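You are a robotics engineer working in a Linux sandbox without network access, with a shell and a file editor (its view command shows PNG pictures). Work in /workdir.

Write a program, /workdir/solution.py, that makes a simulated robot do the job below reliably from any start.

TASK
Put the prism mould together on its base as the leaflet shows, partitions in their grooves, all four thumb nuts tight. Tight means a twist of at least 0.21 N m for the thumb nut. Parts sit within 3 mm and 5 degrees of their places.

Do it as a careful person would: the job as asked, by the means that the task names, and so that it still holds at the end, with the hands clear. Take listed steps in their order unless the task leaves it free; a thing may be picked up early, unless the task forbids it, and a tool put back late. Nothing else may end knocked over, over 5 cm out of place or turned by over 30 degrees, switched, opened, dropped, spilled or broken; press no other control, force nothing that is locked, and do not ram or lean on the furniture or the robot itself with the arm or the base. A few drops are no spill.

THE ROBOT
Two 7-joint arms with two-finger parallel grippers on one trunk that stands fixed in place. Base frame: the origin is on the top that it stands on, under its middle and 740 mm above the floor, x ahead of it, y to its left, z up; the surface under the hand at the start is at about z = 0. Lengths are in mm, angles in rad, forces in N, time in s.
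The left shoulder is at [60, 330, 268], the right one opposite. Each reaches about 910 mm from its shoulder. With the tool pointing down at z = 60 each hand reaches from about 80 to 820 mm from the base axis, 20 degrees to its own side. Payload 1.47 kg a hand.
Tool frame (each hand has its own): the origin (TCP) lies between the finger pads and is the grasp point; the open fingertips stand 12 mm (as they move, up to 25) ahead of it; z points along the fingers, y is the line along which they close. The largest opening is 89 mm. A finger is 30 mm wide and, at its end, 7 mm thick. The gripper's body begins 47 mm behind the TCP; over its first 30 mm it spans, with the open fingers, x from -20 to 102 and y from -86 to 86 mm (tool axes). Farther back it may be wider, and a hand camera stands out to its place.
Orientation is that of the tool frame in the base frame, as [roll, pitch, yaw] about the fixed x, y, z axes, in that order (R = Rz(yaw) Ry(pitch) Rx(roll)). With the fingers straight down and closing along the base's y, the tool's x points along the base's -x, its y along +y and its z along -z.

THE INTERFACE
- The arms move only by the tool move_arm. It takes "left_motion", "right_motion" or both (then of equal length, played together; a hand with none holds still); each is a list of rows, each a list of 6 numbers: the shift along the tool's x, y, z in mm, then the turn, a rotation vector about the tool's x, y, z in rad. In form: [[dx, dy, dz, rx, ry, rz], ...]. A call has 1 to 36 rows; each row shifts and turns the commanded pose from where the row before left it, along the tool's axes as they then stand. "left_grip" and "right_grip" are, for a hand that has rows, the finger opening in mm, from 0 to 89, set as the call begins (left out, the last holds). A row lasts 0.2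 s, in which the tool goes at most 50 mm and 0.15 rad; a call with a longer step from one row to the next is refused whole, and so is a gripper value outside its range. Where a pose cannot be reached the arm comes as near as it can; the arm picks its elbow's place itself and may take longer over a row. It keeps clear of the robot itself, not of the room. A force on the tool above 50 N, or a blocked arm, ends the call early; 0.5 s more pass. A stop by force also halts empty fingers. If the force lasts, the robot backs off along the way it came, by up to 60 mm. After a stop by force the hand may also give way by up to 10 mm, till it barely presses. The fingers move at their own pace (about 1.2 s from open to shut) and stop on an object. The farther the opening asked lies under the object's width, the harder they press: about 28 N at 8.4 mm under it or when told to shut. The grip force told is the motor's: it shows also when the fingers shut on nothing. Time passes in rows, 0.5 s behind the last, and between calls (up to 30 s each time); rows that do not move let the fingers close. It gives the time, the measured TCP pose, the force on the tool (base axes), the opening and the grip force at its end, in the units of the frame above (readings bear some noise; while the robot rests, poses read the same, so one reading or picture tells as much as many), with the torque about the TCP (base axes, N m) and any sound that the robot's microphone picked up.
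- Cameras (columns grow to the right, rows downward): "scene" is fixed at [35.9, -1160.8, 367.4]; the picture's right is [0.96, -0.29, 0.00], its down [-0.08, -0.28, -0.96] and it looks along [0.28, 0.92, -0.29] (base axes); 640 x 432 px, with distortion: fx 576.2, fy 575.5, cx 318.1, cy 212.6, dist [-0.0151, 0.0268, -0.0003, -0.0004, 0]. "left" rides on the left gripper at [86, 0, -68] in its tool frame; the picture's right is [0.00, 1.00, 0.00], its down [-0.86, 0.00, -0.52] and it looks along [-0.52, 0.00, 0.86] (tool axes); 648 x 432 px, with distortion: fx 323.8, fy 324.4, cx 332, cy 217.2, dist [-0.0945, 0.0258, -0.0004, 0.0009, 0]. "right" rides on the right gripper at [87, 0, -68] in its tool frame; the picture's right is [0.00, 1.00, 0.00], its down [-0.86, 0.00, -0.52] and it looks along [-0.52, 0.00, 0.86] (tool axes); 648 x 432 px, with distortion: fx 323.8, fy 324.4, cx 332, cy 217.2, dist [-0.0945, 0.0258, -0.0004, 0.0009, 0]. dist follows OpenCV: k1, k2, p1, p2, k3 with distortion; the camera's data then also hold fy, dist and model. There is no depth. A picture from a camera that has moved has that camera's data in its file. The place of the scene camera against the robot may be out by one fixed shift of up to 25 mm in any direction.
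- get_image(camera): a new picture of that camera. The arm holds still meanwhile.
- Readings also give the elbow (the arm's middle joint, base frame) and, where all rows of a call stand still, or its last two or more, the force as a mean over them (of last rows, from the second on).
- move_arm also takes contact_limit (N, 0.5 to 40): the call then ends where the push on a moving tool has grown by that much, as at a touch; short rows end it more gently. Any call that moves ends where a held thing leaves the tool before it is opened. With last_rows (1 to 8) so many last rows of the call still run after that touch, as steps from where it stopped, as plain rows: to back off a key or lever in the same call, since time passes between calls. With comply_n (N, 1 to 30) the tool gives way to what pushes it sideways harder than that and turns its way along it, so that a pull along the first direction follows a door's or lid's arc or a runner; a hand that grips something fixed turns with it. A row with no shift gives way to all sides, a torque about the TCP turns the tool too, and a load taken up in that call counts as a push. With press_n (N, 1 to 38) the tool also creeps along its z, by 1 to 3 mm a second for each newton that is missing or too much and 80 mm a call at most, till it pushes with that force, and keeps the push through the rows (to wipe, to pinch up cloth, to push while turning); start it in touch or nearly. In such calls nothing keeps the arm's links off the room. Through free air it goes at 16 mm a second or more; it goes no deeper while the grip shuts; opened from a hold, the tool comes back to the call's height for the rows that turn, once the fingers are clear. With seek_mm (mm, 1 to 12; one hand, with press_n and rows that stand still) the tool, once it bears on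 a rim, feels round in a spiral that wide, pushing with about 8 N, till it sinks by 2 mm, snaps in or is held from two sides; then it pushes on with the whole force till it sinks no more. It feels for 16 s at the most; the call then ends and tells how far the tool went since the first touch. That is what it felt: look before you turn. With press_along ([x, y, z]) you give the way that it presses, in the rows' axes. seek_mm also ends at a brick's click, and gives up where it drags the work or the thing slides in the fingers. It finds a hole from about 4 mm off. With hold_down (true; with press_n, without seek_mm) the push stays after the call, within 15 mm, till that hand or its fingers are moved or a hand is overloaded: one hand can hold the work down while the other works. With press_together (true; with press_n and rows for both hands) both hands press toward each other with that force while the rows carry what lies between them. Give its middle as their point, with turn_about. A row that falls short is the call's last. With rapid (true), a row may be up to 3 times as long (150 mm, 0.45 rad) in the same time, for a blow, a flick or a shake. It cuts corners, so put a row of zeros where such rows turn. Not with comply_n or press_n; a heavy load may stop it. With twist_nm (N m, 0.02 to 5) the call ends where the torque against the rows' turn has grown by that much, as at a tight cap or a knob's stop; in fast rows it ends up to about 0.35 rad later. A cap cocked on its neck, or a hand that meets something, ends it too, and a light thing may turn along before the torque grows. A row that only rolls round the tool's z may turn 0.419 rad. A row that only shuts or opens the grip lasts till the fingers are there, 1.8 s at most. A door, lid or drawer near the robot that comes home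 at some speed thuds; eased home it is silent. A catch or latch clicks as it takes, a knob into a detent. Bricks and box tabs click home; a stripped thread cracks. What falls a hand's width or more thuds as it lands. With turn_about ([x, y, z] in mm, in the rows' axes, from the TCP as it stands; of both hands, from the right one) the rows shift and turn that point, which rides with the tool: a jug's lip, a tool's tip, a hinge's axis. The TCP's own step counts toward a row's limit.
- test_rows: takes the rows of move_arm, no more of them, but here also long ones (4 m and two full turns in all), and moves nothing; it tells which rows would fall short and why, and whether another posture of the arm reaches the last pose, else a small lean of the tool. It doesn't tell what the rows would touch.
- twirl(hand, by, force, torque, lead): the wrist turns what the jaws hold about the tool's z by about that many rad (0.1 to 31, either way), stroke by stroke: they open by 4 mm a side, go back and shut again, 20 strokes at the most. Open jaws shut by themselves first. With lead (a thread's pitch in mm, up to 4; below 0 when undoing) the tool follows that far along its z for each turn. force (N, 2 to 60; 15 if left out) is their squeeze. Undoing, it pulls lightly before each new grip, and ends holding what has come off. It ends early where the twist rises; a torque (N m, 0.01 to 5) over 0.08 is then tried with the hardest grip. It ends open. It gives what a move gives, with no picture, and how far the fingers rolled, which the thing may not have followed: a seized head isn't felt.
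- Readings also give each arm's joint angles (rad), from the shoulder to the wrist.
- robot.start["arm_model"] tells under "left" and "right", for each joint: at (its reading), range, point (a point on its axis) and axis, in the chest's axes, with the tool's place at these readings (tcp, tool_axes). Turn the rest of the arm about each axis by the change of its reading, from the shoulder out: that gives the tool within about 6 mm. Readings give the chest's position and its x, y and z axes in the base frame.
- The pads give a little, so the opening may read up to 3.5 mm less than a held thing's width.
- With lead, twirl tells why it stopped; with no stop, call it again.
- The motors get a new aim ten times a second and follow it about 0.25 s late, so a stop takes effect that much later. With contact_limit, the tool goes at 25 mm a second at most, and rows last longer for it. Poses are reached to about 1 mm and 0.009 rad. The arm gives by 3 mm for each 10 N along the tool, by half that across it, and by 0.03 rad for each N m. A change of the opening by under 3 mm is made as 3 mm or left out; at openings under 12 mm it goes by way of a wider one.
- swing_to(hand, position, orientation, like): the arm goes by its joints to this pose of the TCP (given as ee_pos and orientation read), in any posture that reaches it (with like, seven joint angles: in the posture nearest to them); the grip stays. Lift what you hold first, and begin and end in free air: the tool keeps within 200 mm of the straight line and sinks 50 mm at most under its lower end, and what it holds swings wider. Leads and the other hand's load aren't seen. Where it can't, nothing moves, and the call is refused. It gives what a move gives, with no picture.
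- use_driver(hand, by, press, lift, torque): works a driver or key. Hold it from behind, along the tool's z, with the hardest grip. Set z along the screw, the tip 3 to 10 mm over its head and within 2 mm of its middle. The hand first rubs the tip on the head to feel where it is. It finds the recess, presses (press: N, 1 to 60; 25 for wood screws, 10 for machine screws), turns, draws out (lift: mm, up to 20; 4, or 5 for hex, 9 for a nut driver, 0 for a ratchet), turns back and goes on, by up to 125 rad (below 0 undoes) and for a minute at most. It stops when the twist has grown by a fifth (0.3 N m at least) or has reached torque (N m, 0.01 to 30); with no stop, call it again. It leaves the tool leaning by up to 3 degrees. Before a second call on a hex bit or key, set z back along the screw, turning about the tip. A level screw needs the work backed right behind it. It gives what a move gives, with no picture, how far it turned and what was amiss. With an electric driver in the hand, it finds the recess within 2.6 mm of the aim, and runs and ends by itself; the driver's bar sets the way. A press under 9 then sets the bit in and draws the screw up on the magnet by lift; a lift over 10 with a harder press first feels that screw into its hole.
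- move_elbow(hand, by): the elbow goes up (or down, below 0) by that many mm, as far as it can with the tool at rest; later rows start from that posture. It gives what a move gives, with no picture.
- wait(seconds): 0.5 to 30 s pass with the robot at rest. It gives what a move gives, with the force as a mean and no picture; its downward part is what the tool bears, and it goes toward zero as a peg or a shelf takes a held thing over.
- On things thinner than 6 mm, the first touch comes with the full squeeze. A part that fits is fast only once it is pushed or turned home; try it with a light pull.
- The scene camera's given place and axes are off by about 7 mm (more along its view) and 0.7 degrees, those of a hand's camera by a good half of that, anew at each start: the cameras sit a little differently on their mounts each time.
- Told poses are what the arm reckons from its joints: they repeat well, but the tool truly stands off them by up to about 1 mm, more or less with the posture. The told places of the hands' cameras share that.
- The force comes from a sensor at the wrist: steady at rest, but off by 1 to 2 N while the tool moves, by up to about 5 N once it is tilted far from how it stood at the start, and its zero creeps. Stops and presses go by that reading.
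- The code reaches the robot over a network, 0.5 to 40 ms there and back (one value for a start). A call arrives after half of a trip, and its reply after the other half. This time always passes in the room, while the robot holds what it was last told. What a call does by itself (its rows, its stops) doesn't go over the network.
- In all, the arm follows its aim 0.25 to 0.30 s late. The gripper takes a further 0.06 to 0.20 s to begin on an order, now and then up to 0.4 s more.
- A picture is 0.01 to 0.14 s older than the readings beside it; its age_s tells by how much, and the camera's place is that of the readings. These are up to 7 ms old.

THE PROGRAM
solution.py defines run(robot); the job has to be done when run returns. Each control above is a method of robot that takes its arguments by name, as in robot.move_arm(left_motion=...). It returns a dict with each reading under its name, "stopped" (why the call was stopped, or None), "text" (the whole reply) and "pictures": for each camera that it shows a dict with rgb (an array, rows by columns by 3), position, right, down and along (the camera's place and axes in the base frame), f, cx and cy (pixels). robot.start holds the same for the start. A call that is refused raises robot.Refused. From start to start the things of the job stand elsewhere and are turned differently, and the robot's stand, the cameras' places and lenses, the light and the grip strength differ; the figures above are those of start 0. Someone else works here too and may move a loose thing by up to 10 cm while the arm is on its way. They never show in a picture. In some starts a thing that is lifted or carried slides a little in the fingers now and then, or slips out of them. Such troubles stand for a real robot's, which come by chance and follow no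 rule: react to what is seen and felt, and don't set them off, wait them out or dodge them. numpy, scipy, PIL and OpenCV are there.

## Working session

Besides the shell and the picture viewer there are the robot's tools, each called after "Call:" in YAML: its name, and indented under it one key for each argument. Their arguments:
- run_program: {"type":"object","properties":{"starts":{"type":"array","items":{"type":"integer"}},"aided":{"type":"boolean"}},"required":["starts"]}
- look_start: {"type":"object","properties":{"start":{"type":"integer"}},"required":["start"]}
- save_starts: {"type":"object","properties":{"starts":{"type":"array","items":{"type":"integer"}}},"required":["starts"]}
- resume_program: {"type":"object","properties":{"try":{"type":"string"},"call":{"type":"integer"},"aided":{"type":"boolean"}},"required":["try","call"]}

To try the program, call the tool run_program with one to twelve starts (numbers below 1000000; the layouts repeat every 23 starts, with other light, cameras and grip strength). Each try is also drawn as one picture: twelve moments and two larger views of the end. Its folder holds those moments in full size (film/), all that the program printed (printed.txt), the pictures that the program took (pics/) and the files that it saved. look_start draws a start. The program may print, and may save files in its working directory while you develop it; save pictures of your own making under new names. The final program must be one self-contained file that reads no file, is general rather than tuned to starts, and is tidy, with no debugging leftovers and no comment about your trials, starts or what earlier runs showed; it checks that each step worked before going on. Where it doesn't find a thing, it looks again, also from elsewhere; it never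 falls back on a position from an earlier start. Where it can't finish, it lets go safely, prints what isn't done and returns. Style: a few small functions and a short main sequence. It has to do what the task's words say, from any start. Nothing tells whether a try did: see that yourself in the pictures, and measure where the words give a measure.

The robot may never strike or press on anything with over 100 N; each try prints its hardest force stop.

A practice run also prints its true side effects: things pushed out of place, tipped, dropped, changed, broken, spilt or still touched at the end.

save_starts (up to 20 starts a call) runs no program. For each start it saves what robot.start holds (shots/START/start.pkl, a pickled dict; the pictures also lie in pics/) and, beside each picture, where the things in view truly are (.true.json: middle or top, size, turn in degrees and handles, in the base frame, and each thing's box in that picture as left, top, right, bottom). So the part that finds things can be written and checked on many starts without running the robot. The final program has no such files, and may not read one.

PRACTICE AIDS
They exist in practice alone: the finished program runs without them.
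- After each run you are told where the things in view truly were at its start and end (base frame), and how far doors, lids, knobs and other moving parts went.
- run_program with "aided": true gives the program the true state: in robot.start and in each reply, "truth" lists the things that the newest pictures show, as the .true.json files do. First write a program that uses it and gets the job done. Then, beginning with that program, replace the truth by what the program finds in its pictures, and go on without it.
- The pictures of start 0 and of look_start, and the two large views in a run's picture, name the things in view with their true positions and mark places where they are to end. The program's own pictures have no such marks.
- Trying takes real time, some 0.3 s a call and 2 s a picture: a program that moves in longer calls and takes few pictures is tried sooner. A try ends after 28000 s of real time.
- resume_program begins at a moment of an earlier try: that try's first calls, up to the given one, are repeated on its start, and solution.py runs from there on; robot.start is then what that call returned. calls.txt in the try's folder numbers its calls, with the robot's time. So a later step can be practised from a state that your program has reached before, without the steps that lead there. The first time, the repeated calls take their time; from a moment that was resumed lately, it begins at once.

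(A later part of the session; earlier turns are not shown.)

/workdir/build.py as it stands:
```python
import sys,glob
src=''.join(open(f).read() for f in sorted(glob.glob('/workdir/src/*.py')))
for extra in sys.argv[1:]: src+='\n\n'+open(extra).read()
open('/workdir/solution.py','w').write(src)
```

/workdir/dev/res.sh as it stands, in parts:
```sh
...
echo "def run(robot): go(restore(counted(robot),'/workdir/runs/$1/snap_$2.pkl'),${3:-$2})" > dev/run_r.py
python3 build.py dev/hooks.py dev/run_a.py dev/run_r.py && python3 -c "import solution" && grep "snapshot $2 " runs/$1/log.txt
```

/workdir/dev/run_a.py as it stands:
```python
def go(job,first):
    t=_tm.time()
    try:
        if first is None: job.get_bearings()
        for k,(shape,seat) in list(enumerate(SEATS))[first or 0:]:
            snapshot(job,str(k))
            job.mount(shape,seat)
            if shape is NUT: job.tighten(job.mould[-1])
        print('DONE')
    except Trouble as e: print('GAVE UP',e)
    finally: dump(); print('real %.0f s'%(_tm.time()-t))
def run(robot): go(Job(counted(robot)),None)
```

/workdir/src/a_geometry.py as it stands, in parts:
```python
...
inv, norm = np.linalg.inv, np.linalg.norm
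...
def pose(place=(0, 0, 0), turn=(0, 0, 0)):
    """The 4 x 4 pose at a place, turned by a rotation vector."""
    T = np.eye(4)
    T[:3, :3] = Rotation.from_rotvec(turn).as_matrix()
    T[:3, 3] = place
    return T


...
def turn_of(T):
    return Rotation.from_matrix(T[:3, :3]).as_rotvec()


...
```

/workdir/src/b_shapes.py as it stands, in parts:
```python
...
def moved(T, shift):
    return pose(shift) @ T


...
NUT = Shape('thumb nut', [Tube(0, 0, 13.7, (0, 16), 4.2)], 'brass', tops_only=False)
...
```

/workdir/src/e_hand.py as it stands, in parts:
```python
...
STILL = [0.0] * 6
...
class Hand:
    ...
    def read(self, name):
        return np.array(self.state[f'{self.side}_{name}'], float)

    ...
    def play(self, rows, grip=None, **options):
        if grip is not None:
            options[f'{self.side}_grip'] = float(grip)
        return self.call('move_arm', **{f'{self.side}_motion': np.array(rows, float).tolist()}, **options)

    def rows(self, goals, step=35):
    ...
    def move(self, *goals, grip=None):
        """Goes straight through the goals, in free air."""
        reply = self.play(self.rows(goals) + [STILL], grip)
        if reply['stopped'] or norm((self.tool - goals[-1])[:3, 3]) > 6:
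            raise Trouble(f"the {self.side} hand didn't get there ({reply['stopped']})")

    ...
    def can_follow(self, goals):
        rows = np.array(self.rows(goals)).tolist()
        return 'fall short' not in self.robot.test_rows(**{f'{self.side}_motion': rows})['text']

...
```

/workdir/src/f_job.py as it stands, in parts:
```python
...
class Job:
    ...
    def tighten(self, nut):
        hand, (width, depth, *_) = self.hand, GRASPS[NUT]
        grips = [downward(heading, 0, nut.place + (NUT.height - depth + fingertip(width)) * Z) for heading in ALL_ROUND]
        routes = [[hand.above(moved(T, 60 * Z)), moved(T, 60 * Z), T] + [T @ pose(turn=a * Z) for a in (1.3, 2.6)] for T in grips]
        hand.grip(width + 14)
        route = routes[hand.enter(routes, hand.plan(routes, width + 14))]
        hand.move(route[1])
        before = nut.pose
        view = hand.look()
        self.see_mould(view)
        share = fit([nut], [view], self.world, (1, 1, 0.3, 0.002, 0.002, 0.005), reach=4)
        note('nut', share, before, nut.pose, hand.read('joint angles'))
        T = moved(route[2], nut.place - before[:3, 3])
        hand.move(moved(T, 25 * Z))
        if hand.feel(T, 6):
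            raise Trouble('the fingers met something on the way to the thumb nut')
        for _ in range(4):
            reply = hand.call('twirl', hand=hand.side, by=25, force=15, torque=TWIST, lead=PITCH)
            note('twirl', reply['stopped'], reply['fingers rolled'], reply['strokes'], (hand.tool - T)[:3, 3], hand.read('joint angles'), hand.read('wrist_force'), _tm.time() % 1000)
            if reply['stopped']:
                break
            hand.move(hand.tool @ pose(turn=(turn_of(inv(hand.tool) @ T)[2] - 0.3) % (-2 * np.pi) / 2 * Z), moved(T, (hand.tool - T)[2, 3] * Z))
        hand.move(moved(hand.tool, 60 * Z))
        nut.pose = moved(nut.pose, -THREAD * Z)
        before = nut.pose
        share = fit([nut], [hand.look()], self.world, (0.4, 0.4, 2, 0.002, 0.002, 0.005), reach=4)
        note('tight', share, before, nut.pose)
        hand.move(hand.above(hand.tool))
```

```bash
cd /workdir && python3 - <<'E'
import re
p='src/f_job.py'; s=open(p).read()
old=s[s.index("            hand.move(hand.tool @ pose(turn=(turn_of(inv(hand.tool) @ T)[2] - 0.3)"):s.index("        hand.move(moved(hand.tool, 60 * Z))")]
s=s.replace(old,"            hand.move(moved(hand.tool, (T - hand.tool)[:3, 3] * (1, 1, 0)))\n")
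open(p,'w').write(s)
p='src/e_hand.py'; s=open(p).read()
s=s.replace("""        reply = self.play(self.rows(goals) + [STILL], grip)
        if reply['stopped'] or norm((self.tool - goals[-1])[:3, 3]) > 6:
""","""        rows = self.rows(goals) + [STILL]
        for first in range(0, len(rows), 36):
            reply = self.play(rows[first:first + 36], grip)
            if reply['stopped']:
                break
        if reply['stopped'] or norm((self.tool - goals[-1])[:3, 3]) > 6:
""")
s=s.replace("rows = np.array(self.rows(goals)).tolist()","rows = np.array(self.rows(goals)[:36]).tolist()")
open(p,'w').write(s)
p='dev/run_a.py'; s=open(p).read()
s=s.replace("if shape is NUT:","if shape is NUT and TIGHTEN:").replace("def go(","TIGHTEN=True\ndef go(")
open(p,'w').write(s)
E
echo "TIGHTEN=False" > dev/notight.py; python3 build.py dev/hooks.py dev/run_a.py dev/notight.py && python3 -c "import solution"
```

```text
(no output)
```

Call:
run_program:
  starts: [1,2,4,6,7,9,14,17]

```text
start 1: the program ran to its end; ended at 642 s after 463 calls; force stops 0; side effects: none; picture: runs/023_start1/film.png
truly, at the start (base frame, mm): grooved end plate middle [206.0, -109.0, 20.0], turned 65.0 degrees; mould partition middle [360.0, -14.0, 20.0], turned -94.0 degrees; mould partition middle [372.0, -85.0, 20.0], turned -100.0 degrees; mould partition middle [381.0, -141.0, 20.0], turned -89.0 degrees; mould partition middle [376.0, -184.0, 20.0], turned -92.0 degrees; filling hopper middle [324.0, -665.0, 13.0], turned -95.0 degrees; spacer sleeve middle [481.0, -607.0, 13.0], turned -87.0 degrees; spacer sleeve middle [506.0, -682.0, 13.0], turned -95.0 degrees; spacer sleeve middle [481.0, -749.0, 13.0], turned -90.0 degrees; spacer sleeve middle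 [539.0, -596.0, 13.0], turned -65.0 degrees; thumb nut middle [137.0, -503.0, 8.0], turned -127.0 degrees; thumb nut middle [79.0, -515.0, 8.0], turned -121.0 degrees; thumb nut middle [175.0, -665.0, 8.0], turned -111.0 degrees; thumb nut middle [70.0, -625.0, 8.0], turned -118.0 degrees; leaflet middle [579.0, -350.0, 133.0], turned -90.0 degrees; tie bolt middle [480.0, 293.0, 98.0], turned -90.0 degrees
truly, at the end (base frame, mm): grooved end plate middle [396.0, -370.0, 35.0], turned 90.0 degrees; grooved end plate middle [223.0, -370.0, 35.0], turned -90.0 degrees; mould partition middle [309.0, -445.0, 35.0], turned -90.0 degrees; mould partition middle [378.0, -56.0, 5.0], turned -98.0 degrees; mould partition middle [309.0, -395.0, 35.0], turned 90.0 degrees; mould partition middle [309.0, -346.0, 35.0], turned 90.0 degrees; filling hopper middle [324.0, -665.0, 13.0], turned -95.0 degrees; spacer sleeve middle [481.0, -607.0, 13.0], turned -87.0 degrees; spacer sleeve middle [506.0, -682.0, 13.0], turned -95.0 degrees; spacer sleeve middle [481.0, -749.0, 13.0], turned -90.0 degrees; spacer sleeve middle [539.0, -596.0, 13.0], turned -65.0 degrees; thumb nut middle [137.0, -503.0, 8.0], turned -127.0 degrees; thumb nut middle [79.0, -515.0, 8.0], turned -121.0 degrees; thumb nut middle [175.0, -665.0, 8.0], turned -111.0 degrees; thumb nut middle [70.0, -625.0, 8.0], turned -118.0 degrees; leaflet middle [586.0, -350.0, 133.0], turned -89.0 degrees
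the right arm finds no way there
the right arm was stopped on its way (stopped (right hand): the held thing left the tool; the commanded pose is now the measured one)
the partition doesn't go into its place
the right hand didn't get there (stopped in row 7 (right hand): the held thing left the tool; the commanded pose is now the measured one)
the partition doesn't go into its place
no partition can be reached
no partition can be reached
no partition can be reached
GAVE UP the partition could not be put in its place
real 743 s

start 2: the program ran to its end; ended at 210 s after 148 calls; force stops 0; side effects: none; picture: runs/023_start2/film.png
truly, at the start (base frame, mm): grooved end plate middle [176.0, -68.0, 20.0], turned -88.0 degrees; grooved end plate middle [226.0, -47.0, 20.0], turned 86.0 degrees; mould partition middle [399.0, 56.0, 20.0], turned -99.0 degrees; mould partition middle [392.0, -26.0, 20.0], turned -86.0 degrees; mould partition middle [349.0, -102.0, 20.0], turned -87.0 degrees; mould partition middle [369.0, -159.0, 20.0], turned -97.0 degrees; filling hopper middle [334.0, -591.0, 13.0], turned -85.0 degrees; spacer sleeve middle [483.0, -507.0, 13.0], turned -97.0 degrees; spacer sleeve middle [521.0, -519.0, 13.0], turned -96.0 degrees; spacer sleeve middle [504.0, -676.0, 13.0], turned -117.0 degrees; spacer sleeve middle [531.0, -588.0, 13.0], turned -71.0 degrees; thumb nut middle [165.0, -450.0, 8.0], turned -104.0 degrees; thumb nut middle [120.0, -548.0, 8.0], turned -107.0 degrees; thumb nut middle [184.0, -628.0, 8.0], turned -90.0 degrees; thumb nut middle [151.0, -709.0, 8.0], turned -95.0 degrees; leaflet middle [568.0, -267.0, 133.0], turned -91.0 degrees
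truly, at the end (base frame, mm): grooved end plate middle [176.0, -68.0, 20.0], turned -88.0 degrees; grooved end plate middle [229.0, -46.0, 20.0], turned 89.0 degrees; mould partition middle [399.0, 56.0, 20.0], turned -99.0 degrees; mould partition middle [392.0, -26.0, 20.0], turned -86.0 degrees; mould partition middle [349.0, -102.0, 20.0], turned -87.0 degrees; mould partition middle [369.0, -159.0, 20.0], turned -97.0 degrees; filling hopper middle [334.0, -591.0, 13.0], turned -85.0 degrees; spacer sleeve middle [483.0, -507.0, 13.0], turned -97.0 degrees; spacer sleeve middle [521.0, -519.0, 13.0], turned -96.0 degrees; spacer sleeve middle [504.0, -676.0, 13.0], turned -117.0 degrees; spacer sleeve middle [531.0, -588.0, 13.0], turned -71.0 degrees; thumb nut middle [165.0, -450.0, 8.0], turned -104.0 degrees; thumb nut middle [120.0, -548.0, 8.0], turned -107.0 degrees; thumb nut middle [184.0, -628.0, 8.0], turned -90.0 degrees; thumb nut middle [151.0, -709.0, 8.0], turned -95.0 degrees; tie bolt middle [360.0, 343.0, 98.0], turned -90.0 degrees
the right arm finds no way there
the right arm finds no way there
the right hand didn't get there (stopped in row 5 (right hand): the held thing left the tool; the commanded pose is now the measured one)
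GAVE UP the end plate could not be put in its place
real 268 s

start 4: the program ran to its end; ended at 223 s after 157 calls; force stops 0; side effects: none; picture: runs/023_start4/film.png
truly, at the start (base frame, mm): grooved end plate middle [159.0, -135.0, 20.0], turned -80.0 degrees; grooved end plate middle [228.0, -119.0, 20.0], turned 89.0 degrees; mould partition middle [435.0, -3.0, 20.0], turned -62.0 degrees; mould partition middle [447.0, -86.0, 20.0], turned -92.0 degrees; mould partition middle [367.0, -153.0, 20.0], turned -90.0 degrees; mould partition middle [365.0, -201.0, 20.0], turned -78.0 degrees; filling hopper middle [326.0, -628.0, 13.0], turned -98.0 degrees; spacer sleeve middle [480.0, -590.0, 13.0], turned -94.0 degrees; spacer sleeve middle [493.0, -643.0, 13.0], turned -95.0 degrees; spacer sleeve middle [542.0, -706.0, 13.0], turned -124.0 degrees; spacer sleeve middle [532.0, -593.0, 13.0], turned -102.0 degrees; thumb nut middle [178.0, -540.0, 8.0], turned -96.0 degrees; thumb nut middle [65.0, -543.0, 8.0], turned -104.0 degrees; thumb nut middle [147.0, -640.0, 8.0], turned -82.0 degrees; thumb nut middle [77.0, -598.0, 8.0], turned -109.0 degrees; tie bolt middle [480.0, 293.0, 98.0], turned -90.0 degrees
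truly, at the end (base frame, mm): grooved end plate middle [159.0, -135.0, 20.0], turned -80.0 degrees; grooved end plate middle [230.0, -119.0, 20.0], turned 90.0 degrees; mould partition middle [435.0, -3.0, 20.0], turned -62.0 degrees; mould partition middle [447.0, -86.0, 20.0], turned -92.0 degrees; mould partition middle [367.0, -153.0, 20.0], turned -90.0 degrees; mould partition middle [365.0, -201.0, 20.0], turned -78.0 degrees; filling hopper middle [326.0, -628.0, 13.0], turned -98.0 degrees; spacer sleeve middle [480.0, -590.0, 13.0], turned -94.0 degrees; spacer sleeve middle [493.0, -643.0, 13.0], turned -95.0 degrees; spacer sleeve middle [542.0, -706.0, 13.0], turned -124.0 degrees; spacer sleeve middle [532.0, -593.0, 13.0], turned -102.0 degrees; thumb nut middle [65.0, -543.0, 8.0], turned -104.0 degrees; thumb nut middle [77.0, -598.0, 8.0], turned -109.0 degrees; tie bolt middle [420.0, 293.0, 98.0], turned -90.0 degrees; tie bolt middle [480.0, 293.0, 98.0], turned -90.0 degrees; tie bolt middle [360.0, 293.0, 98.0], turned -90.0 degrees
the right arm finds no way there
the right arm finds no way there
the right arm finds no way there
GAVE UP the end plate could not be put in its place
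real 289 s

start 6: the program ran to its end; ended at 604 s after 472 calls; force stops 0; side effects: none; picture: runs/023_start6/film.png
truly, at the start (base frame, mm): grooved end plate middle [170.0, -81.0, 20.0], turned -83.0 degrees; grooved end plate middle [228.0, -96.0, 20.0], turned 93.0 degrees; mould partition middle [406.0, -28.0, 20.0], turned -107.0 degrees; mould partition middle [345.0, -89.0, 20.0], turned -90.0 degrees; mould partition middle [373.0, -146.0, 20.0], turned -98.0 degrees; mould partition middle [362.0, -205.0, 20.0], turned -98.0 degrees; filling hopper middle [330.0, -639.0, 13.0], turned -97.0 degrees; spacer sleeve middle [476.0, -603.0, 13.0], turned -89.0 degrees; spacer sleeve middle [472.0, -640.0, 13.0], turned -97.0 degrees; spacer sleeve middle [528.0, -690.0, 13.0], turned -121.0 degrees; spacer sleeve middle [559.0, -624.0, 13.0], turned -113.0 degrees; thumb nut middle [166.0, -485.0, 8.0], turned -66.0 degrees; thumb nut middle [76.0, -529.0, 8.0], turned -75.0 degrees; thumb nut middle [67.0, -619.0, 8.0], turned -84.0 degrees; thumb nut middle [59.0, -685.0, 8.0], turned -123.0 degrees; tie bolt middle [360.0, 293.0, 98.0], turned -90.0 degrees
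truly, at the end (base frame, mm): grooved end plate middle [224.0, -371.0, 35.0], turned -90.0 degrees; grooved end plate middle [396.0, -370.0, 35.0], turned 90.0 degrees; mould partition middle [310.0, -395.0, 35.0], turned 90.0 degrees; mould partition middle [310.0, -346.0, 35.0], turned -90.0 degrees; mould partition middle [309.0, -445.0, 35.0], turned 90.0 degrees; mould partition middle [310.0, -296.0, 35.0], turned 90.0 degrees; filling hopper middle [309.0, -370.0, 68.0], turned 90.0 degrees; spacer sleeve middle [396.0, -467.0, 74.0], turned -36.0 degrees; spacer sleeve middle [224.0, -274.0, 74.0], turned -82.0 degrees; spacer sleeve middle [224.0, -465.0, 74.0], turned 58.0 degrees; spacer sleeve middle [397.0, -274.0, 74.0], turned 37.0 degrees; thumb nut middle [396.0, -274.0, 102.0], turned -6.0 degrees; thumb nut middle [224.0, -466.0, 102.0], turned -45.0 degrees; thumb nut middle [396.0, -466.0, 102.0], turned 7.0 degrees; thumb nut middle [224.0, -274.0, 102.0], turned -65.0 degrees; leaflet middle [571.0, -366.0, 133.0], turned -91.0 degrees
the right arm finds no way there
DONE
real 833 s

start 7: the program ran to its end; ended at 210 s after 157 calls; force stops 0; side effects: none; picture: runs/023_start7/film.png
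truly, at the start (base frame, mm): grooved end plate middle [135.0, -114.0, 20.0], turned -62.0 degrees; grooved end plate middle [248.0, -130.0, 20.0], turned 84.0 degrees; mould partition middle [435.0, -6.0, 20.0], turned -85.0 degrees; mould partition middle [422.0, -78.0, 20.0], turned -96.0 degrees; mould partition middle [369.0, -147.0, 20.0], turned -87.0 degrees; mould partition middle [374.0, -200.0, 20.0], turned -89.0 degrees; filling hopper middle [324.0, -678.0, 13.0], turned -91.0 degrees; spacer sleeve middle [392.0, -540.0, 13.0], turned -117.0 degrees; spacer sleeve middle [537.0, -640.0, 13.0], turned -75.0 degrees; spacer sleeve middle [509.0, -718.0, 13.0], turned -102.0 degrees; spacer sleeve middle [484.0, -623.0, 13.0], turned -122.0 degrees; thumb nut middle [100.0, -511.0, 8.0], turned -113.0 degrees; thumb nut middle [164.0, -546.0, 8.0], turned -85.0 degrees; thumb nut middle [109.0, -586.0, 8.0], turned -88.0 degrees; thumb nut middle [124.0, -734.0, 8.0], turned -54.0 degrees; tie bolt middle [360.0, 293.0, 98.0], turned -90.0 degrees
truly, at the end (base frame, mm): grooved end plate middle [135.0, -114.0, 20.0], turned -62.0 degrees; grooved end plate middle [249.0, -131.0, 20.0], turned 84.0 degrees; mould partition middle [435.0, -6.0, 20.0], turned -85.0 degrees; mould partition middle [422.0, -78.0, 20.0], turned -96.0 degrees; mould partition middle [369.0, -147.0, 20.0], turned -87.0 degrees; mould partition middle [374.0, -200.0, 20.0], turned -89.0 degrees; filling hopper middle [324.0, -678.0, 13.0], turned -91.0 degrees; spacer sleeve middle [392.0, -540.0, 13.0], turned -117.0 degrees; spacer sleeve middle [537.0, -640.0, 13.0], turned -75.0 degrees; spacer sleeve middle [509.0, -718.0, 13.0], turned -102.0 degrees; spacer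 sleeve middle [484.0, -623.0, 13.0], turned -122.0 degrees; thumb nut middle [100.0, -511.0, 8.0], turned -113.0 degrees; thumb nut middle [164.0, -546.0, 8.0], turned -85.0 degrees; thumb nut middle [109.0, -586.0, 8.0], turned -88.0 degrees; thumb nut middle [124.0, -734.0, 8.0], turned -54.0 degrees; tie bolt middle [420.0, 293.0, 98.0], turned -90.0 degrees
the right arm finds no way there
the right arm finds no way there
the right arm finds no way there
GAVE UP the end plate could not be put in its place
real 282 s

start 9: the program ran to its end; ended at 232 s after 175 calls; force stops 0; side effects: none; picture: runs/023_start9/film.png
truly, at the start (base frame, mm): grooved end plate middle [204.0, -17.0, 20.0], turned -88.0 degrees; grooved end plate middle [253.0, -16.0, 20.0], turned 92.0 degrees; mould partition middle [376.0, 39.0, 20.0], turned -107.0 degrees; mould partition middle [388.0, -30.0, 20.0], turned -93.0 degrees; mould partition middle [324.0, -173.0, 20.0], turned -93.0 degrees; mould partition middle [364.0, -101.0, 20.0], turned -82.0 degrees; filling hopper middle [316.0, -569.0, 13.0], turned -89.0 degrees; spacer sleeve middle [440.0, -506.0, 13.0], turned -90.0 degrees; spacer sleeve middle [481.0, -603.0, 13.0], turned -112.0 degrees; spacer sleeve middle [592.0, -568.0, 13.0], turned -98.0 degrees; spacer sleeve middle [462.0, -558.0, 13.0], turned -77.0 degrees; thumb nut middle [131.0, -511.0, 8.0], turned -56.0 degrees; thumb nut middle [134.0, -566.0, 8.0], turned -77.0 degrees; thumb nut middle [84.0, -597.0, 8.0], turned -77.0 degrees; thumb nut middle [166.0, -642.0, 8.0], turned -57.0 degrees; leaflet middle [570.0, -300.0, 133.0], turned -91.0 degrees
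truly, at the end (base frame, mm): grooved end plate middle [204.0, -16.0, 20.0], turned -88.0 degrees; grooved end plate middle [253.0, -15.0, 20.0], turned 91.0 degrees; mould partition middle [376.0, 39.0, 20.0], turned -107.0 degrees; mould partition middle [388.0, -30.0, 20.0], turned -93.0 degrees; mould partition middle [324.0, -173.0, 20.0], turned -93.0 degrees; mould partition middle [364.0, -101.0, 20.0], turned -82.0 degrees; filling hopper middle [316.0, -569.0, 13.0], turned -89.0 degrees; spacer sleeve middle [440.0, -506.0, 13.0], turned -90.0 degrees; spacer sleeve middle [481.0, -603.0, 13.0], turned -112.0 degrees; spacer sleeve middle [592.0, -568.0, 13.0], turned -98.0 degrees; spacer sleeve middle [462.0, -558.0, 13.0], turned -77.0 degrees; thumb nut middle [131.0, -511.0, 8.0], turned -56.0 degrees; thumb nut middle [134.0, -566.0, 8.0], turned -77.0 degrees; thumb nut middle [84.0, -597.0, 8.0], turned -77.0 degrees; thumb nut middle [166.0, -642.0, 8.0], turned -57.0 degrees; tie bolt middle [360.0, 343.0, 98.0], turned -90.0 degrees
the end plate doesn't go into its place
the right arm finds no way there
the right arm finds no way there
GAVE UP the end plate could not be put in its place
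real 301 s

start 14: the program ran to its end; ended at 639 s after 493 calls; force stops 0; side effects: none; picture: runs/023_start14/film.png
truly, at the start (base frame, mm): grooved end plate middle [165.0, -13.0, 20.0], turned -69.0 degrees; grooved end plate middle [249.0, 6.0, 20.0], turned 93.0 degrees; mould partition middle [407.0, 103.0, 20.0], turned -73.0 degrees; mould partition middle [378.0, 36.0, 20.0], turned -84.0 degrees; mould partition middle [384.0, -10.0, 20.0], turned -85.0 degrees; mould partition middle [368.0, -88.0, 20.0], turned -90.0 degrees; filling hopper middle [320.0, -531.0, 13.0], turned -92.0 degrees; spacer sleeve middle [461.0, -499.0, 13.0], turned -70.0 degrees; spacer sleeve middle [467.0, -567.0, 13.0], turned -97.0 degrees; spacer sleeve middle [511.0, -592.0, 13.0], turned -69.0 degrees; spacer sleeve middle [535.0, -498.0, 13.0], turned -110.0 degrees; thumb nut middle [108.0, -415.0, 8.0], turned -58.0 degrees; thumb nut middle [150.0, -498.0, 8.0], turned -80.0 degrees; thumb nut middle [80.0, -519.0, 8.0], turned -95.0 degrees; thumb nut middle [89.0, -615.0, 8.0], turned -102.0 degrees; leaflet middle [568.0, -253.0, 133.0], turned -91.0 degrees
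truly, at the end (base frame, mm): grooved end plate middle [224.0, -270.0, 35.0], turned -90.0 degrees; grooved end plate middle [396.0, -271.0, 35.0], turned 90.0 degrees; mould partition middle [310.0, -295.0, 35.0], turned 90.0 degrees; mould partition middle [310.0, -246.0, 35.0], turned 90.0 degrees; mould partition middle [309.0, -196.0, 35.0], turned 90.0 degrees; mould partition middle [310.0, -345.0, 35.0], turned -90.0 degrees; filling hopper middle [310.0, -270.0, 68.0], turned -90.0 degrees; spacer sleeve middle [397.0, -174.0, 74.0], turned 110.0 degrees; spacer sleeve middle [396.0, -367.0, 74.0], turned -111.0 degrees; thumb nut middle [396.0, -174.0, 102.0], turned -116.0 degrees; thumb nut middle [396.0, -366.0, 102.0], turned -18.0 degrees; thumb nut middle [224.0, -174.0, 102.0], turned 45.0 degrees; thumb nut middle [224.0, -366.0, 102.0], turned -42.0 degrees; leaflet middle [568.0, -253.0, 133.0], turned -91.0 degrees; mould base middle [310.0, -270.0, 51.0], turned -90.0 degrees; tie bolt middle [360.0, 393.0, 98.0], turned -90.0 degrees
the fingers met something on the way to the hopper
no sleeve can be reached
DONE
real 913 s

start 17: the program ran to its end; ended at 221 s after 157 calls; force stops 0; side effects: none; picture: runs/023_start17/film.png
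truly, at the start (base frame, mm): mould partition middle [431.0, -7.0, 20.0], turned -113.0 degrees; mould partition middle [428.0, -85.0, 20.0], turned -80.0 degrees; mould partition middle [349.0, -139.0, 20.0], turned -90.0 degrees; mould partition middle [354.0, -202.0, 20.0], turned -88.0 degrees; filling hopper middle [324.0, -640.0, 13.0], turned -98.0 degrees; spacer sleeve middle [465.0, -621.0, 13.0], turned -85.0 degrees; spacer sleeve middle [565.0, -594.0, 13.0], turned -86.0 degrees; spacer sleeve middle [524.0, -702.0, 13.0], turned -82.0 degrees; spacer sleeve middle [521.0, -645.0, 13.0], turned -107.0 degrees; thumb nut middle [84.0, -419.0, 8.0], turned -113.0 degrees; thumb nut middle [178.0, -576.0, 8.0], turned -98.0 degrees; thumb nut middle [62.0, -628.0, 8.0], turned -102.0 degrees; thumb nut middle [178.0, -767.0, 8.0], turned -124.0 degrees; tie bolt middle [480.0, 293.0, 98.0], turned -90.0 degrees; tie bolt middle [420.0, 293.0, 98.0], turned -90.0 degrees; tie bolt middle [360.0, 293.0, 98.0], turned -90.0 degrees
truly, at the end (base frame, mm): grooved end plate middle [164.0, -134.0, 20.0], turned -86.0 degrees; grooved end plate middle [220.0, -106.0, 20.0], turned 92.0 degrees; mould partition middle [431.0, -7.0, 20.0], turned -113.0 degrees; mould partition middle [428.0, -85.0, 20.0], turned -80.0 degrees; mould partition middle [349.0, -139.0, 20.0], turned -90.0 degrees; mould partition middle [354.0, -202.0, 20.0], turned -88.0 degrees; filling hopper middle [324.0, -640.0, 13.0], turned -98.0 degrees; spacer sleeve middle [465.0, -621.0, 13.0], turned -85.0 degrees; spacer sleeve middle [565.0, -594.0, 13.0], turned -86.0 degrees; spacer sleeve middle [524.0, -702.0, 13.0], turned -82.0 degrees; spacer sleeve middle [521.0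, -645.0, 13.0], turned -107.0 degrees; thumb nut middle [84.0, -419.0, 8.0], turned -113.0 degrees; thumb nut middle [178.0, -576.0, 8.0], turned -98.0 degrees; thumb nut middle [62.0, -628.0, 8.0], turned -102.0 degrees; thumb nut middle [178.0, -767.0, 8.0], turned -124.0 degrees; tie bolt middle [420.0, 293.0, 98.0], turned -90.0 degrees
the right arm finds no way there
the right arm finds no way there
the right arm finds no way there
GAVE UP the end plate could not be put in its place
real 278 s
```

```bash
cd /workdir; for s in 2 4 7 9 17; do echo == $s; grep -v "^####" runs/023_start$s/log.txt | cut -c1-200 | sed -n '/stock/,$p' | head -24; done
```

```text
== 2
[v10 c37] stock [('lea', 472, -264), ('hop', 335, -591), ('end', 225, -47), ('end', 175, -67), ('par', 348, -101), ('par', 398, 56), ('par', 369, -159), ('par', 392, -25), ('sle', 484, -506), ('sle', 
   swing right ok [-0.03 -0.52  1.02  2.32  0.3   1.34  2.41] [226. -41. 210.] dev 0.00 dq 0.97 t 2.7
[v11 c42] hover end plate 0.93 D[-0.36 -0.36  0.33] r[-0.  -1.3 -1.2] lean -0.25
[v11 c45] gripped 12.20 26.2 [2.3 1.1 1.1] D[ 0.58 -0.59 -0.53] r[1.4 1.8 0.1]
[v11 c46] lifted 12.20 [ 0.2  0.1 -6.9] [0.05 0.01 0.  ]
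[v12 c47] held 0.76 D[0.66 0.29 0.03] r[-0.   0.2  0.5] 0.29 12.20
[v12 c47] TROUBLE the right arm finds no way there t_elbow: [-60.9, -281.1, 536.0] right joints allow a turn about the tool's z of: [1.047, -5.76] chest position: [0.1, 0.0, 268.2] chest axes: [[1.0, 
   swing right ok [ 0.07 -0.45  0.94  2.32  0.23  1.32  2.48] [226. -40. 210.] dev 0.00 dq 0.10 t 0.9
   swing right ok [ 0.74 -0.93 -0.01  2.41 -0.28  1.88  2.25] [ 220. -283.  344.] dev 0.08 dq 0.97 t 1.9
   swing right ok [ 0.45 -0.39 -0.07  2.1  -0.35  1.56  1.99] [ 400. -284.  344.] dev 0.02 dq 0.54 t 1.5
   swing right ok [ 0.11  0.02 -0.51  1.71 -0.32  1.56  1.98] [ 445. -573.  344.] dev 0.03 dq 0.42 t 2.1
   swing right ok [-0.05 -0.42 -0.59  2.02 -0.42  1.77  2.56] [ 237. -600.  344.] dev 0.01 dq 0.57 t 2.3
   swing right ok [ 0.71 -0.16  0.49  1.83 -0.06  1.77  2.75] [198.  -4. 344.] dev 0.04 dq 1.07 t 2.3
   swing right ok [ 0.76  0.26  0.13  1.37 -0.26  1.78  2.43] [419.  -4. 344.] dev 0.00 dq 0.46 t 2.2
[v19 c76] stock [('lea', 472, -264), ('hop', 334, -591), ('end', 226, -46), ('end', 175, -67), ('par', 398, 56), ('par', 348, -101), ('par', 369, -159), ('par', 392, -25), ('sle', 484, -506), ('sle', 
   swing right ok [-0.04 -0.52  1.02  2.32  0.3   1.34  2.42] [226. -40. 209.] dev 0.00 dq 0.95 t 1.8
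[v20 c81] hover end plate 0.93 D[-0.33  0.22 -0.06] r[-0. -1. -1.] lean -0.25
[v20 c84] gripped 12.20 26.2 [1.9 0.2 0.1] D[-0.27  0.19 -1.01] r[ 4.2  4.7 -2.7]
[v20 c85] lifted 12.20 [ 0.1  0.6 -7.2] [-0.04  0.01  0.  ]
[v21 c86] held 0.84 D[ 0.    0.22 -0.22] r[-0.   0.3  0.1] 0.22 12.20
[v21 c86] TROUBLE the right arm finds no way there t_elbow: [-58.0, -283.1, 536.9] right joints allow a turn about the tool's z of: [1.047, -5.76] chest position: [0.1, 0.0, 268.2] chest axes: [[1.0, 
   swing right ok [ 0.07 -0.45  0.93  2.32  0.23  1.32  2.48] [226. -41. 210.] dev 0.00 dq 0.10 t 0.9
   swing right ok [ 0.74 -0.93 -0.01  2.41 -0.28  1.88  2.25] [ 220. -284.  344.] dev 0.08 dq 0.95 t 1.8
   swing right ok [ 0.45 -0.39 -0.07  2.1  -0.35  1.56  1.99] [ 400. -284.  343.] dev 0.03 dq 0.54 t 1.5
== 4
[v10 c37] stock [('lea', 474, -343), ('hop', 327, -628), ('end', 229, -119), ('end', 159, -135), ('par', 368, -153), ('par', 447, -86), ('par', 365, -201), ('par', 435, -3), ('sle', 494, -643), ('sle'
   swing right ok [ 0.25 -0.63  0.67  2.52  0.2   1.33  2.3 ] [ 229. -113.  210.] dev 0.02 dq 5.07 t 6.4
[v11 c42] hover end plate 0.97 D[0.4  0.32 0.04] r[-0.  -1.3 -1.3] lean -0.25
[v11 c45] gripped 12.10 28.1 [-0.2  0.1  0.1] D[0.16 0.41 0.65] r[-1.  -0.9 -1.8]
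[v11 c46] lifted 12.10 [-0.1 -0.6 -7.2] [ 0.12 -0.01  0.  ]
[v12 c47] held 0.90 D[ 0.19  0.1  -0.01] r[ 0.   0.1 -0.7] 0.10 12.10
[v12 c47] TROUBLE the right arm finds no way there elbow: [-86.9, -330.0, 527.0] right joints allow a turn about the tool's z of: [1.396, -6.283] chest position: [0.0, -0.0, 268.1] chest axes: [[1.0, 
   swing right ok [ 0.24 -0.63  0.68  2.52  0.21  1.33  2.3 ] [ 228. -112.  210.] dev 0.02 dq 0.08 t 0.9
   swing right ok [-0.08 -0.78  0.17  2.33 -0.12  1.84  2.37] [ 246. -345.  345.] dev 0.03 dq 0.53 t 1.4
   swing right ok [ 0.   -0.16  0.1   1.87 -0.21  1.71  2.45] [ 425. -344.  345.] dev 0.02 dq 0.62 t 2.4
   swing right ok [ 0.08  0.11 -0.61  1.62 -0.28  1.53  1.86] [ 447. -624.  345.] dev 0.02 dq 0.72 t 2.4
   swing right ok [-0.09 -0.28 -0.67  1.92 -0.41  1.72  2.42] [ 236. -650.  345.] dev 0.02 dq 0.56 t 1.6
   swing right ok [ 0.29 -0.29 -0.11  2.1  -0.34  1.92  2.55] [ 318. -373.  321.] dev 0.01 dq 0.54 t 2.2
   swing right ok [ 0.68 -0.33  0.43  1.98 -0.03  1.77  2.64] [199. -54. 345.] dev 0.01 dq 0.55 t 1.4
   swing right ok [ 1.    0.12 -0.22  1.55 -0.22  1.71  2.34] [421. -54. 345.] dev 0.01 dq 0.65 t 1.7
[v19 c77] stock [('lea', 474, -343), ('hop', 327, -628), ('end', 229, -119), ('end', 160, -135), ('par', 365, -201), ('par', 368, -152), ('par', 447, -86), ('par', 435, -3), ('sle', 494, -643), ('sle'
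   swing right ok [ 0.96 -0.48  0.05  2.52 -0.11  1.31  2.62] [ 229. -113.  210.] dev 0.05 dq 0.97 t 1.8
[v20 c82] hover end plate 0.96 D[0.41 0.48 0.22] r[-0.  -1.3 -0.4] lean -0.25
[v20 c85] gripped 12.10 27.5 [-0.2  0.3 -0.1] D[ 0.03  0.61 -0.5 ] r[ 0.6  0.1 -4.1]
[v20 c86] lifted 12.10 [-0.1 -0.7 -7.4] [ 0.13 -0.01  0.01]
[v21 c87] held 0.93 D[0.   0.15 0.1 ] r[ 0.   0.  -0.4] 0.15 12.10
[v21 c87] TROUBLE the right arm finds no way there _elbow: [-3.8, -397.0, 550.9] right joints allow a turn about the tool's z of: [1.396, -6.283] chest position: [0.0, -0.0, 268.1] chest axes: [[1.0, 
   swing right ok [ 0.71 -0.5   0.27  2.53 -0.01  1.3   2.53] [ 228. -113.  209.] dev 0.02 dq 0.18 t 1.0
   swing right ok [-0.08 -0.78  0.17  2.33 -0.12  1.84  2.37] [ 246. -345.  345.] dev 0.02 dq 0.72 t 1.7
== 7
[v10 c37] stock [('lea', 483, -349), ('hop', 324, -678), ('end', 248, -130), ('end', 135, -113), ('par', 435, -6), ('par', 369, -146), ('par', 374, -199), ('par', 422, -77), ('sle', 393, -540), ('sle'
   swing right ok [ 0.31 -0.55  0.55  2.51  0.12  1.31  2.4 ] [ 248. -123.  210.] dev 0.02 dq 0.58 t 1.4
[v11 c42] hover end plate 0.90 D[-0.04  0.19  0.26] r[ 0.  -1.  -0.9] lean -0.25
[v11 c45] gripped 12.00 28.4 [-0.6  0.   0.5] D[ 0.12  0.59 -0.35] r[1.2 0.6 1. ]
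[v11 c46] lifted 12.00 [ 0.   0.2 -6.8] [ 0.03 -0.01  0.01]
[v12 c47] held 0.80 D[0.14 0.31 0.09] r[ 0.  -0.1 -0.1] 0.31 12.00
[v12 c47] TROUBLE the right arm finds no way there lbow: [-64.9, -333.9, 538.0] right joints allow a turn about the tool's z of: [1.222, -6.283] chest position: [-0.1, -0.0, 267.9] chest axes: [[1.0, 
   swing right ok [ 0.29 -0.56  0.57  2.51  0.13  1.31  2.39] [ 248. -123.  210.] dev 0.02 dq 0.08 t 0.9
   swing right ok [-0.08 -0.78  0.17  2.33 -0.12  1.84  2.37] [ 246. -345.  344.] dev 0.00 dq 0.52 t 1.5
   swing right ok [ 0.   -0.16  0.1   1.87 -0.21  1.71  2.45] [ 424. -345.  344.] dev 0.01 dq 0.62 t 2.3
   swing right ok [ 0.08  0.1  -0.61  1.63 -0.28  1.52  1.86] [ 445. -625.  344.] dev 0.01 dq 0.71 t 1.6
   swing right ok [-0.09 -0.28 -0.67  1.92 -0.41  1.71  2.42] [ 236. -650.  344.] dev 0.01 dq 0.56 t 1.5
   swing right ok [ 0.3  -0.29 -0.12  2.1  -0.34  1.93  2.55] [ 317. -371.  320.] dev 0.05 dq 0.55 t 1.4
   swing right ok [ 0.68 -0.33  0.43  1.99 -0.03  1.77  2.64] [201. -54. 344.] dev 0.04 dq 0.50 t 2.1
   swing right ok [ 0.7   0.12  0.1   1.55 -0.26  1.72  2.37] [420. -54. 343.] dev 0.10 dq 0.45 t 1.3
[v19 c77] stock [('lea', 483, -349), ('hop', 324, -678), ('end', 249, -129), ('end', 135, -113), ('par', 369, -146), ('par', 374, -199), ('par', 435, -6), ('par', 422, -77), ('sle', 393, -540), ('sle'
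   swing right ok [ 0.17 -0.59  0.67  2.5   0.19  1.32  2.33] [ 250. -124.  210.] dev 0.01 dq 0.95 t 1.9
[v20 c82] hover end plate 0.91 D[0.22 0.15 0.28] r[-0.  -1.  -0.2] lean -0.25
[v20 c85] gripped 12.00 28.0 [-0.2 -0.6  0.3] D[-0.25 -0.08 -0.41] r[-1.7 -2.1  0.2]
[v20 c86] lifted 12.00 [ 0.1 -0.3 -6.6] [0.07 0.   0.01]
[v21 c87] held 0.82 D[ 0.22 -0.17  0.07] r[ 0.  -0.  -0.3] -0.17 12.00
[v21 c87] TROUBLE the right arm finds no way there lbow: [-75.9, -318.0, 532.9] right joints allow a turn about the tool's z of: [1.222, -6.283] chest position: [-0.1, -0.0, 267.9] chest axes: [[1.0, 
   swing right ok [ 0.14 -0.61  0.69  2.5   0.21  1.33  2.31] [ 250. -123.  209.] dev 0.01 dq 0.08 t 0.9
   swing right ok [-0.08 -0.78  0.17  2.33 -0.12  1.84  2.37] [ 246. -344.  345.] dev 0.02 dq 0.52 t 1.4
== 9
[v10 c38] stock [('lea', 473, -299), ('hop', 316, -569), ('end', 204, -17), ('end', 253, -16), ('par', 324, -173), ('par', 376, 38), ('par', 365, -101), ('par', 388, -31), ('sle', 440, -506), ('sle', 
   swing right ok [ 0.19 -0.84  0.76  2.64  0.81  1.13 -1.16] [204. -24. 210.] dev 0.02 dq 0.59 t 1.4
[v11 c43] hover end plate 0.98 D[ 0.08 -0.42  0.11] r[-0.  -0.4 -0.7] lean -0.25
[v11 c46] gripped 11.90 27.7 [0.4 0.6 0.2] D[0.16 0.27 0.51] r[ 3.  -5.6  2.3]
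[v11 c47] lifted 11.90 [-0.4 -0.1 -6.9] [-0.03 -0.07 -0.02]
[v12 c48] held 0.81 D[-0.15  0.12 -0.1 ] r[ 0.   0.1 -0.5] 0.12 11.90
   swing right ok [ 0.09 -0.44 -0.12  2.68 -0.91  0.06 -0.38] [ 521. -293.  278.] dev 0.01 dq 1.73 t 3.9
   swing right ok [ 0.   -0.38 -0.09  2.6  -1.4  -0.22  0.  ] [ 520. -242.  300.] dev 0.06 dq 0.49 t 1.4
   swing right ok [-0.08 -0.33 -0.07  2.53 -1.89 -0.5   0.39] [ 471. -212.  276.] dev 0.02 dq 0.50 t 1.3
   swing right ok [-0.08 -0.33 -0.07  2.53 -1.89 -0.5   0.39] [ 471. -212.  276.] dev 0.02 dq 0.98 t 2.7
   swing right ok [-0.24 -0.22 -0.02  2.37 -2.87 -1.07  1.16] [ 295. -324.  209.] dev 0.02 dq 0.99 t 2.6
   swing right ok [-0.24 -0.22 -0.02  2.37 -2.87 -1.07  1.16] [ 295. -324.  209.] dev 0.02 dq 1.97 t 5.3
[v13 c55] held 0.98 D[-0.21 -0.1  -0.04] r[-0.  -0.1  0.3] 0.02 11.90
[v13 c55] mould 0.87 D[-0.58 -0.26  0.08] r[-0.  -0.   1.4]
[v13 c56] aimed D[ 0.09 -0.05  0.55] r[-2.5 -4.9 -2.3] [-0.3  0.1 -6.9] [-0.07 -0.05 -0.01]
[v13 c57] level 2.50 False D[ 0.46 -0.15  0.33] r[-2.5 -4.9 -2.3] -0.10 [-0.4  0.3 -7. ] [-0.06 -0.07 -0.01]
[v13 c58] level 5.50 False D[ 0.31 -0.15  0.09] r[-2.5 -4.9 -2.3] 0.20 [-0.6 -0.1 -6.7] [-0.04 -0.1  -0.02]
[v13 c59] felt True [-0.15 -0.73 18.51] [-0.2  0.1 -7.2] [-0.05 -0.03  0.  ]
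[v14 c60] TROUBLE the end plate doesn't go into its place 1.0, 0.0001], [0.0001, -0.0001, 1.0]] stopped in row 15 (right hand): the force on the tool changed by as much as was asked; the commanded pos
   swing right ok [ 1.03 -0.22 -0.47  2.2  -2.8  -1.13  1.61] [ 240. -110.  266.] dev 0.08 dq 1.33 t 2.3
   swing right ok [ 1.83  0.09 -1.19  2.22 -2.63 -1.06  1.75] [212. -68. 188.] dev 0.06 dq 0.88 t 1.7
   swing right ok [ 2.25  0.24 -1.56  2.23 -2.56 -1.03  1.84] [209. -51. 178.] dev 0.04 dq 0.47 t 1.2
   swing right ok [ 2.71  0.39 -1.98  2.24 -2.48 -1.    1.92] [204. -23. 210.] dev 0.09 dq 0.47 t 1.2
   swing right ok [ 2.71  0.39 -1.98  2.24 -2.48 -1.    1.92] [204. -23. 210.] dev 0.09 dq 0.94 t 2.4
== 17
[v10 c37] stock [('lea', 475, -347), ('hop', 325, -639), ('end', 164, -134), ('end', 217, -106), ('par', 353, -201), ('par', 348, -138), ('par', 428, -84), ('par', 430, -6), ('sle', 465, -621), ('sle'
   swing right ok [ 0.07 -0.75  0.85  2.5   0.35  1.38  2.16] [ 216. -100.  210.] dev 0.00 dq 4.92 t 6.2
[v11 c42] hover end plate 0.95 D[-0.5  -0.22  0.16] r[-0.  -0.9 -1.3] lean -0.25
[v11 c45] gripped 12.10 25.0 [ 1.2  0.  -0.1] D[ 0.42 -0.19  1.02] r[-2.5  7.2  3.1]
[v11 c46] lifted 12.10 [ 0.  -0.1 -7.4] [ 0.04 -0.01  0.  ]
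[v12 c47] held 0.88 D[-0.3   0.34  0.11] r[-0.  -0.2  0.3] 0.34 12.10
[v12 c47] TROUBLE the right arm finds no way there ight_elbow: [-114.9, -304.1, 508.0] right joints allow a turn about the tool's z of: [1.396, -6.283] chest position: [-0.1, -0.0, 268.1] chest axes: 
   swing right ok [ 0.1  -0.72  0.83  2.5   0.33  1.37  2.19] [ 217. -100.  210.] dev 0.01 dq 0.08 t 0.9
   swing right ok [-0.08 -0.78  0.17  2.33 -0.12  1.84  2.37] [ 246. -344.  345.] dev 0.02 dq 0.66 t 1.6
   swing right ok [ 0.   -0.16  0.1   1.87 -0.2   1.71  2.45] [ 425. -344.  344.] dev 0.02 dq 0.62 t 1.8
   swing right ok [ 0.08  0.1  -0.6   1.63 -0.28  1.52  1.86] [ 446. -623.  344.] dev 0.07 dq 0.72 t 2.5
   swing right ok [-0.22 -0.26 -0.57  1.92 -0.38  1.7   2.39] [ 236. -650.  344.] dev 0.00 dq 0.53 t 2.2
   swing right ok [ 0.23 -0.29 -0.07  2.1  -0.32  1.92  2.52] [ 316. -372.  321.] dev 0.02 dq 0.50 t 2.3
   swing right ok [ 0.68 -0.33  0.43  1.98 -0.03  1.77  2.64] [198. -54. 344.] dev 0.01 dq 0.49 t 1.4
   swing right ok [ 0.7   0.12  0.1   1.55 -0.26  1.72  2.37] [419. -53. 345.] dev 0.03 dq 0.45 t 2.2
[v19 c77] stock [('lea', 475, -347), ('hop', 325, -639), ('end', 217, -107), ('end', 164, -134), ('par', 353, -201), ('par', 430, -6), ('par', 349, -138), ('par', 427, -84), ('sle', 521, -644), ('sle'
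   swing right ok [ 0.72 -0.49  0.32  2.51  0.    1.31  2.52] [ 216. -101.  210.] dev 0.01 dq 0.96 t 1.8
[v20 c82] hover end plate 0.96 D[-0.26 -0.22  0.17] r[-0.  -1.1 -2.3] lean -0.25
[v20 c85] gripped 12.10 25.2 [ 0.3  0.3 -0.3] D[-0.67  0.29  0.22] r[ 1.6  4.8 -0.5]
[v20 c86] lifted 12.10 [ 0.1 -0.1 -7.5] [ 0.03  0.01 -0.02]
[v21 c87] held 0.90 D[ 0.31  0.39 -0.08] r[-0.   0.2  0.2] 0.39 12.10
[v21 c87] TROUBLE the right arm finds no way there lbow: [-25.2, -377.0, 549.8] right joints allow a turn about the tool's z of: [1.396, -6.283] chest position: [-0.1, -0.0, 268.1] chest axes: [[1.0, 
   swing right ok [ 0.64 -0.51  0.39  2.52  0.04  1.31  2.49] [ 218. -101.  210.] dev 0.03 dq 0.08 t 0.9
   swing right ok [-0.08 -0.78  0.17  2.33 -0.12  1.84  2.37] [ 245. -345.  344.] dev 0.02 dq 0.64 t 1.6
```

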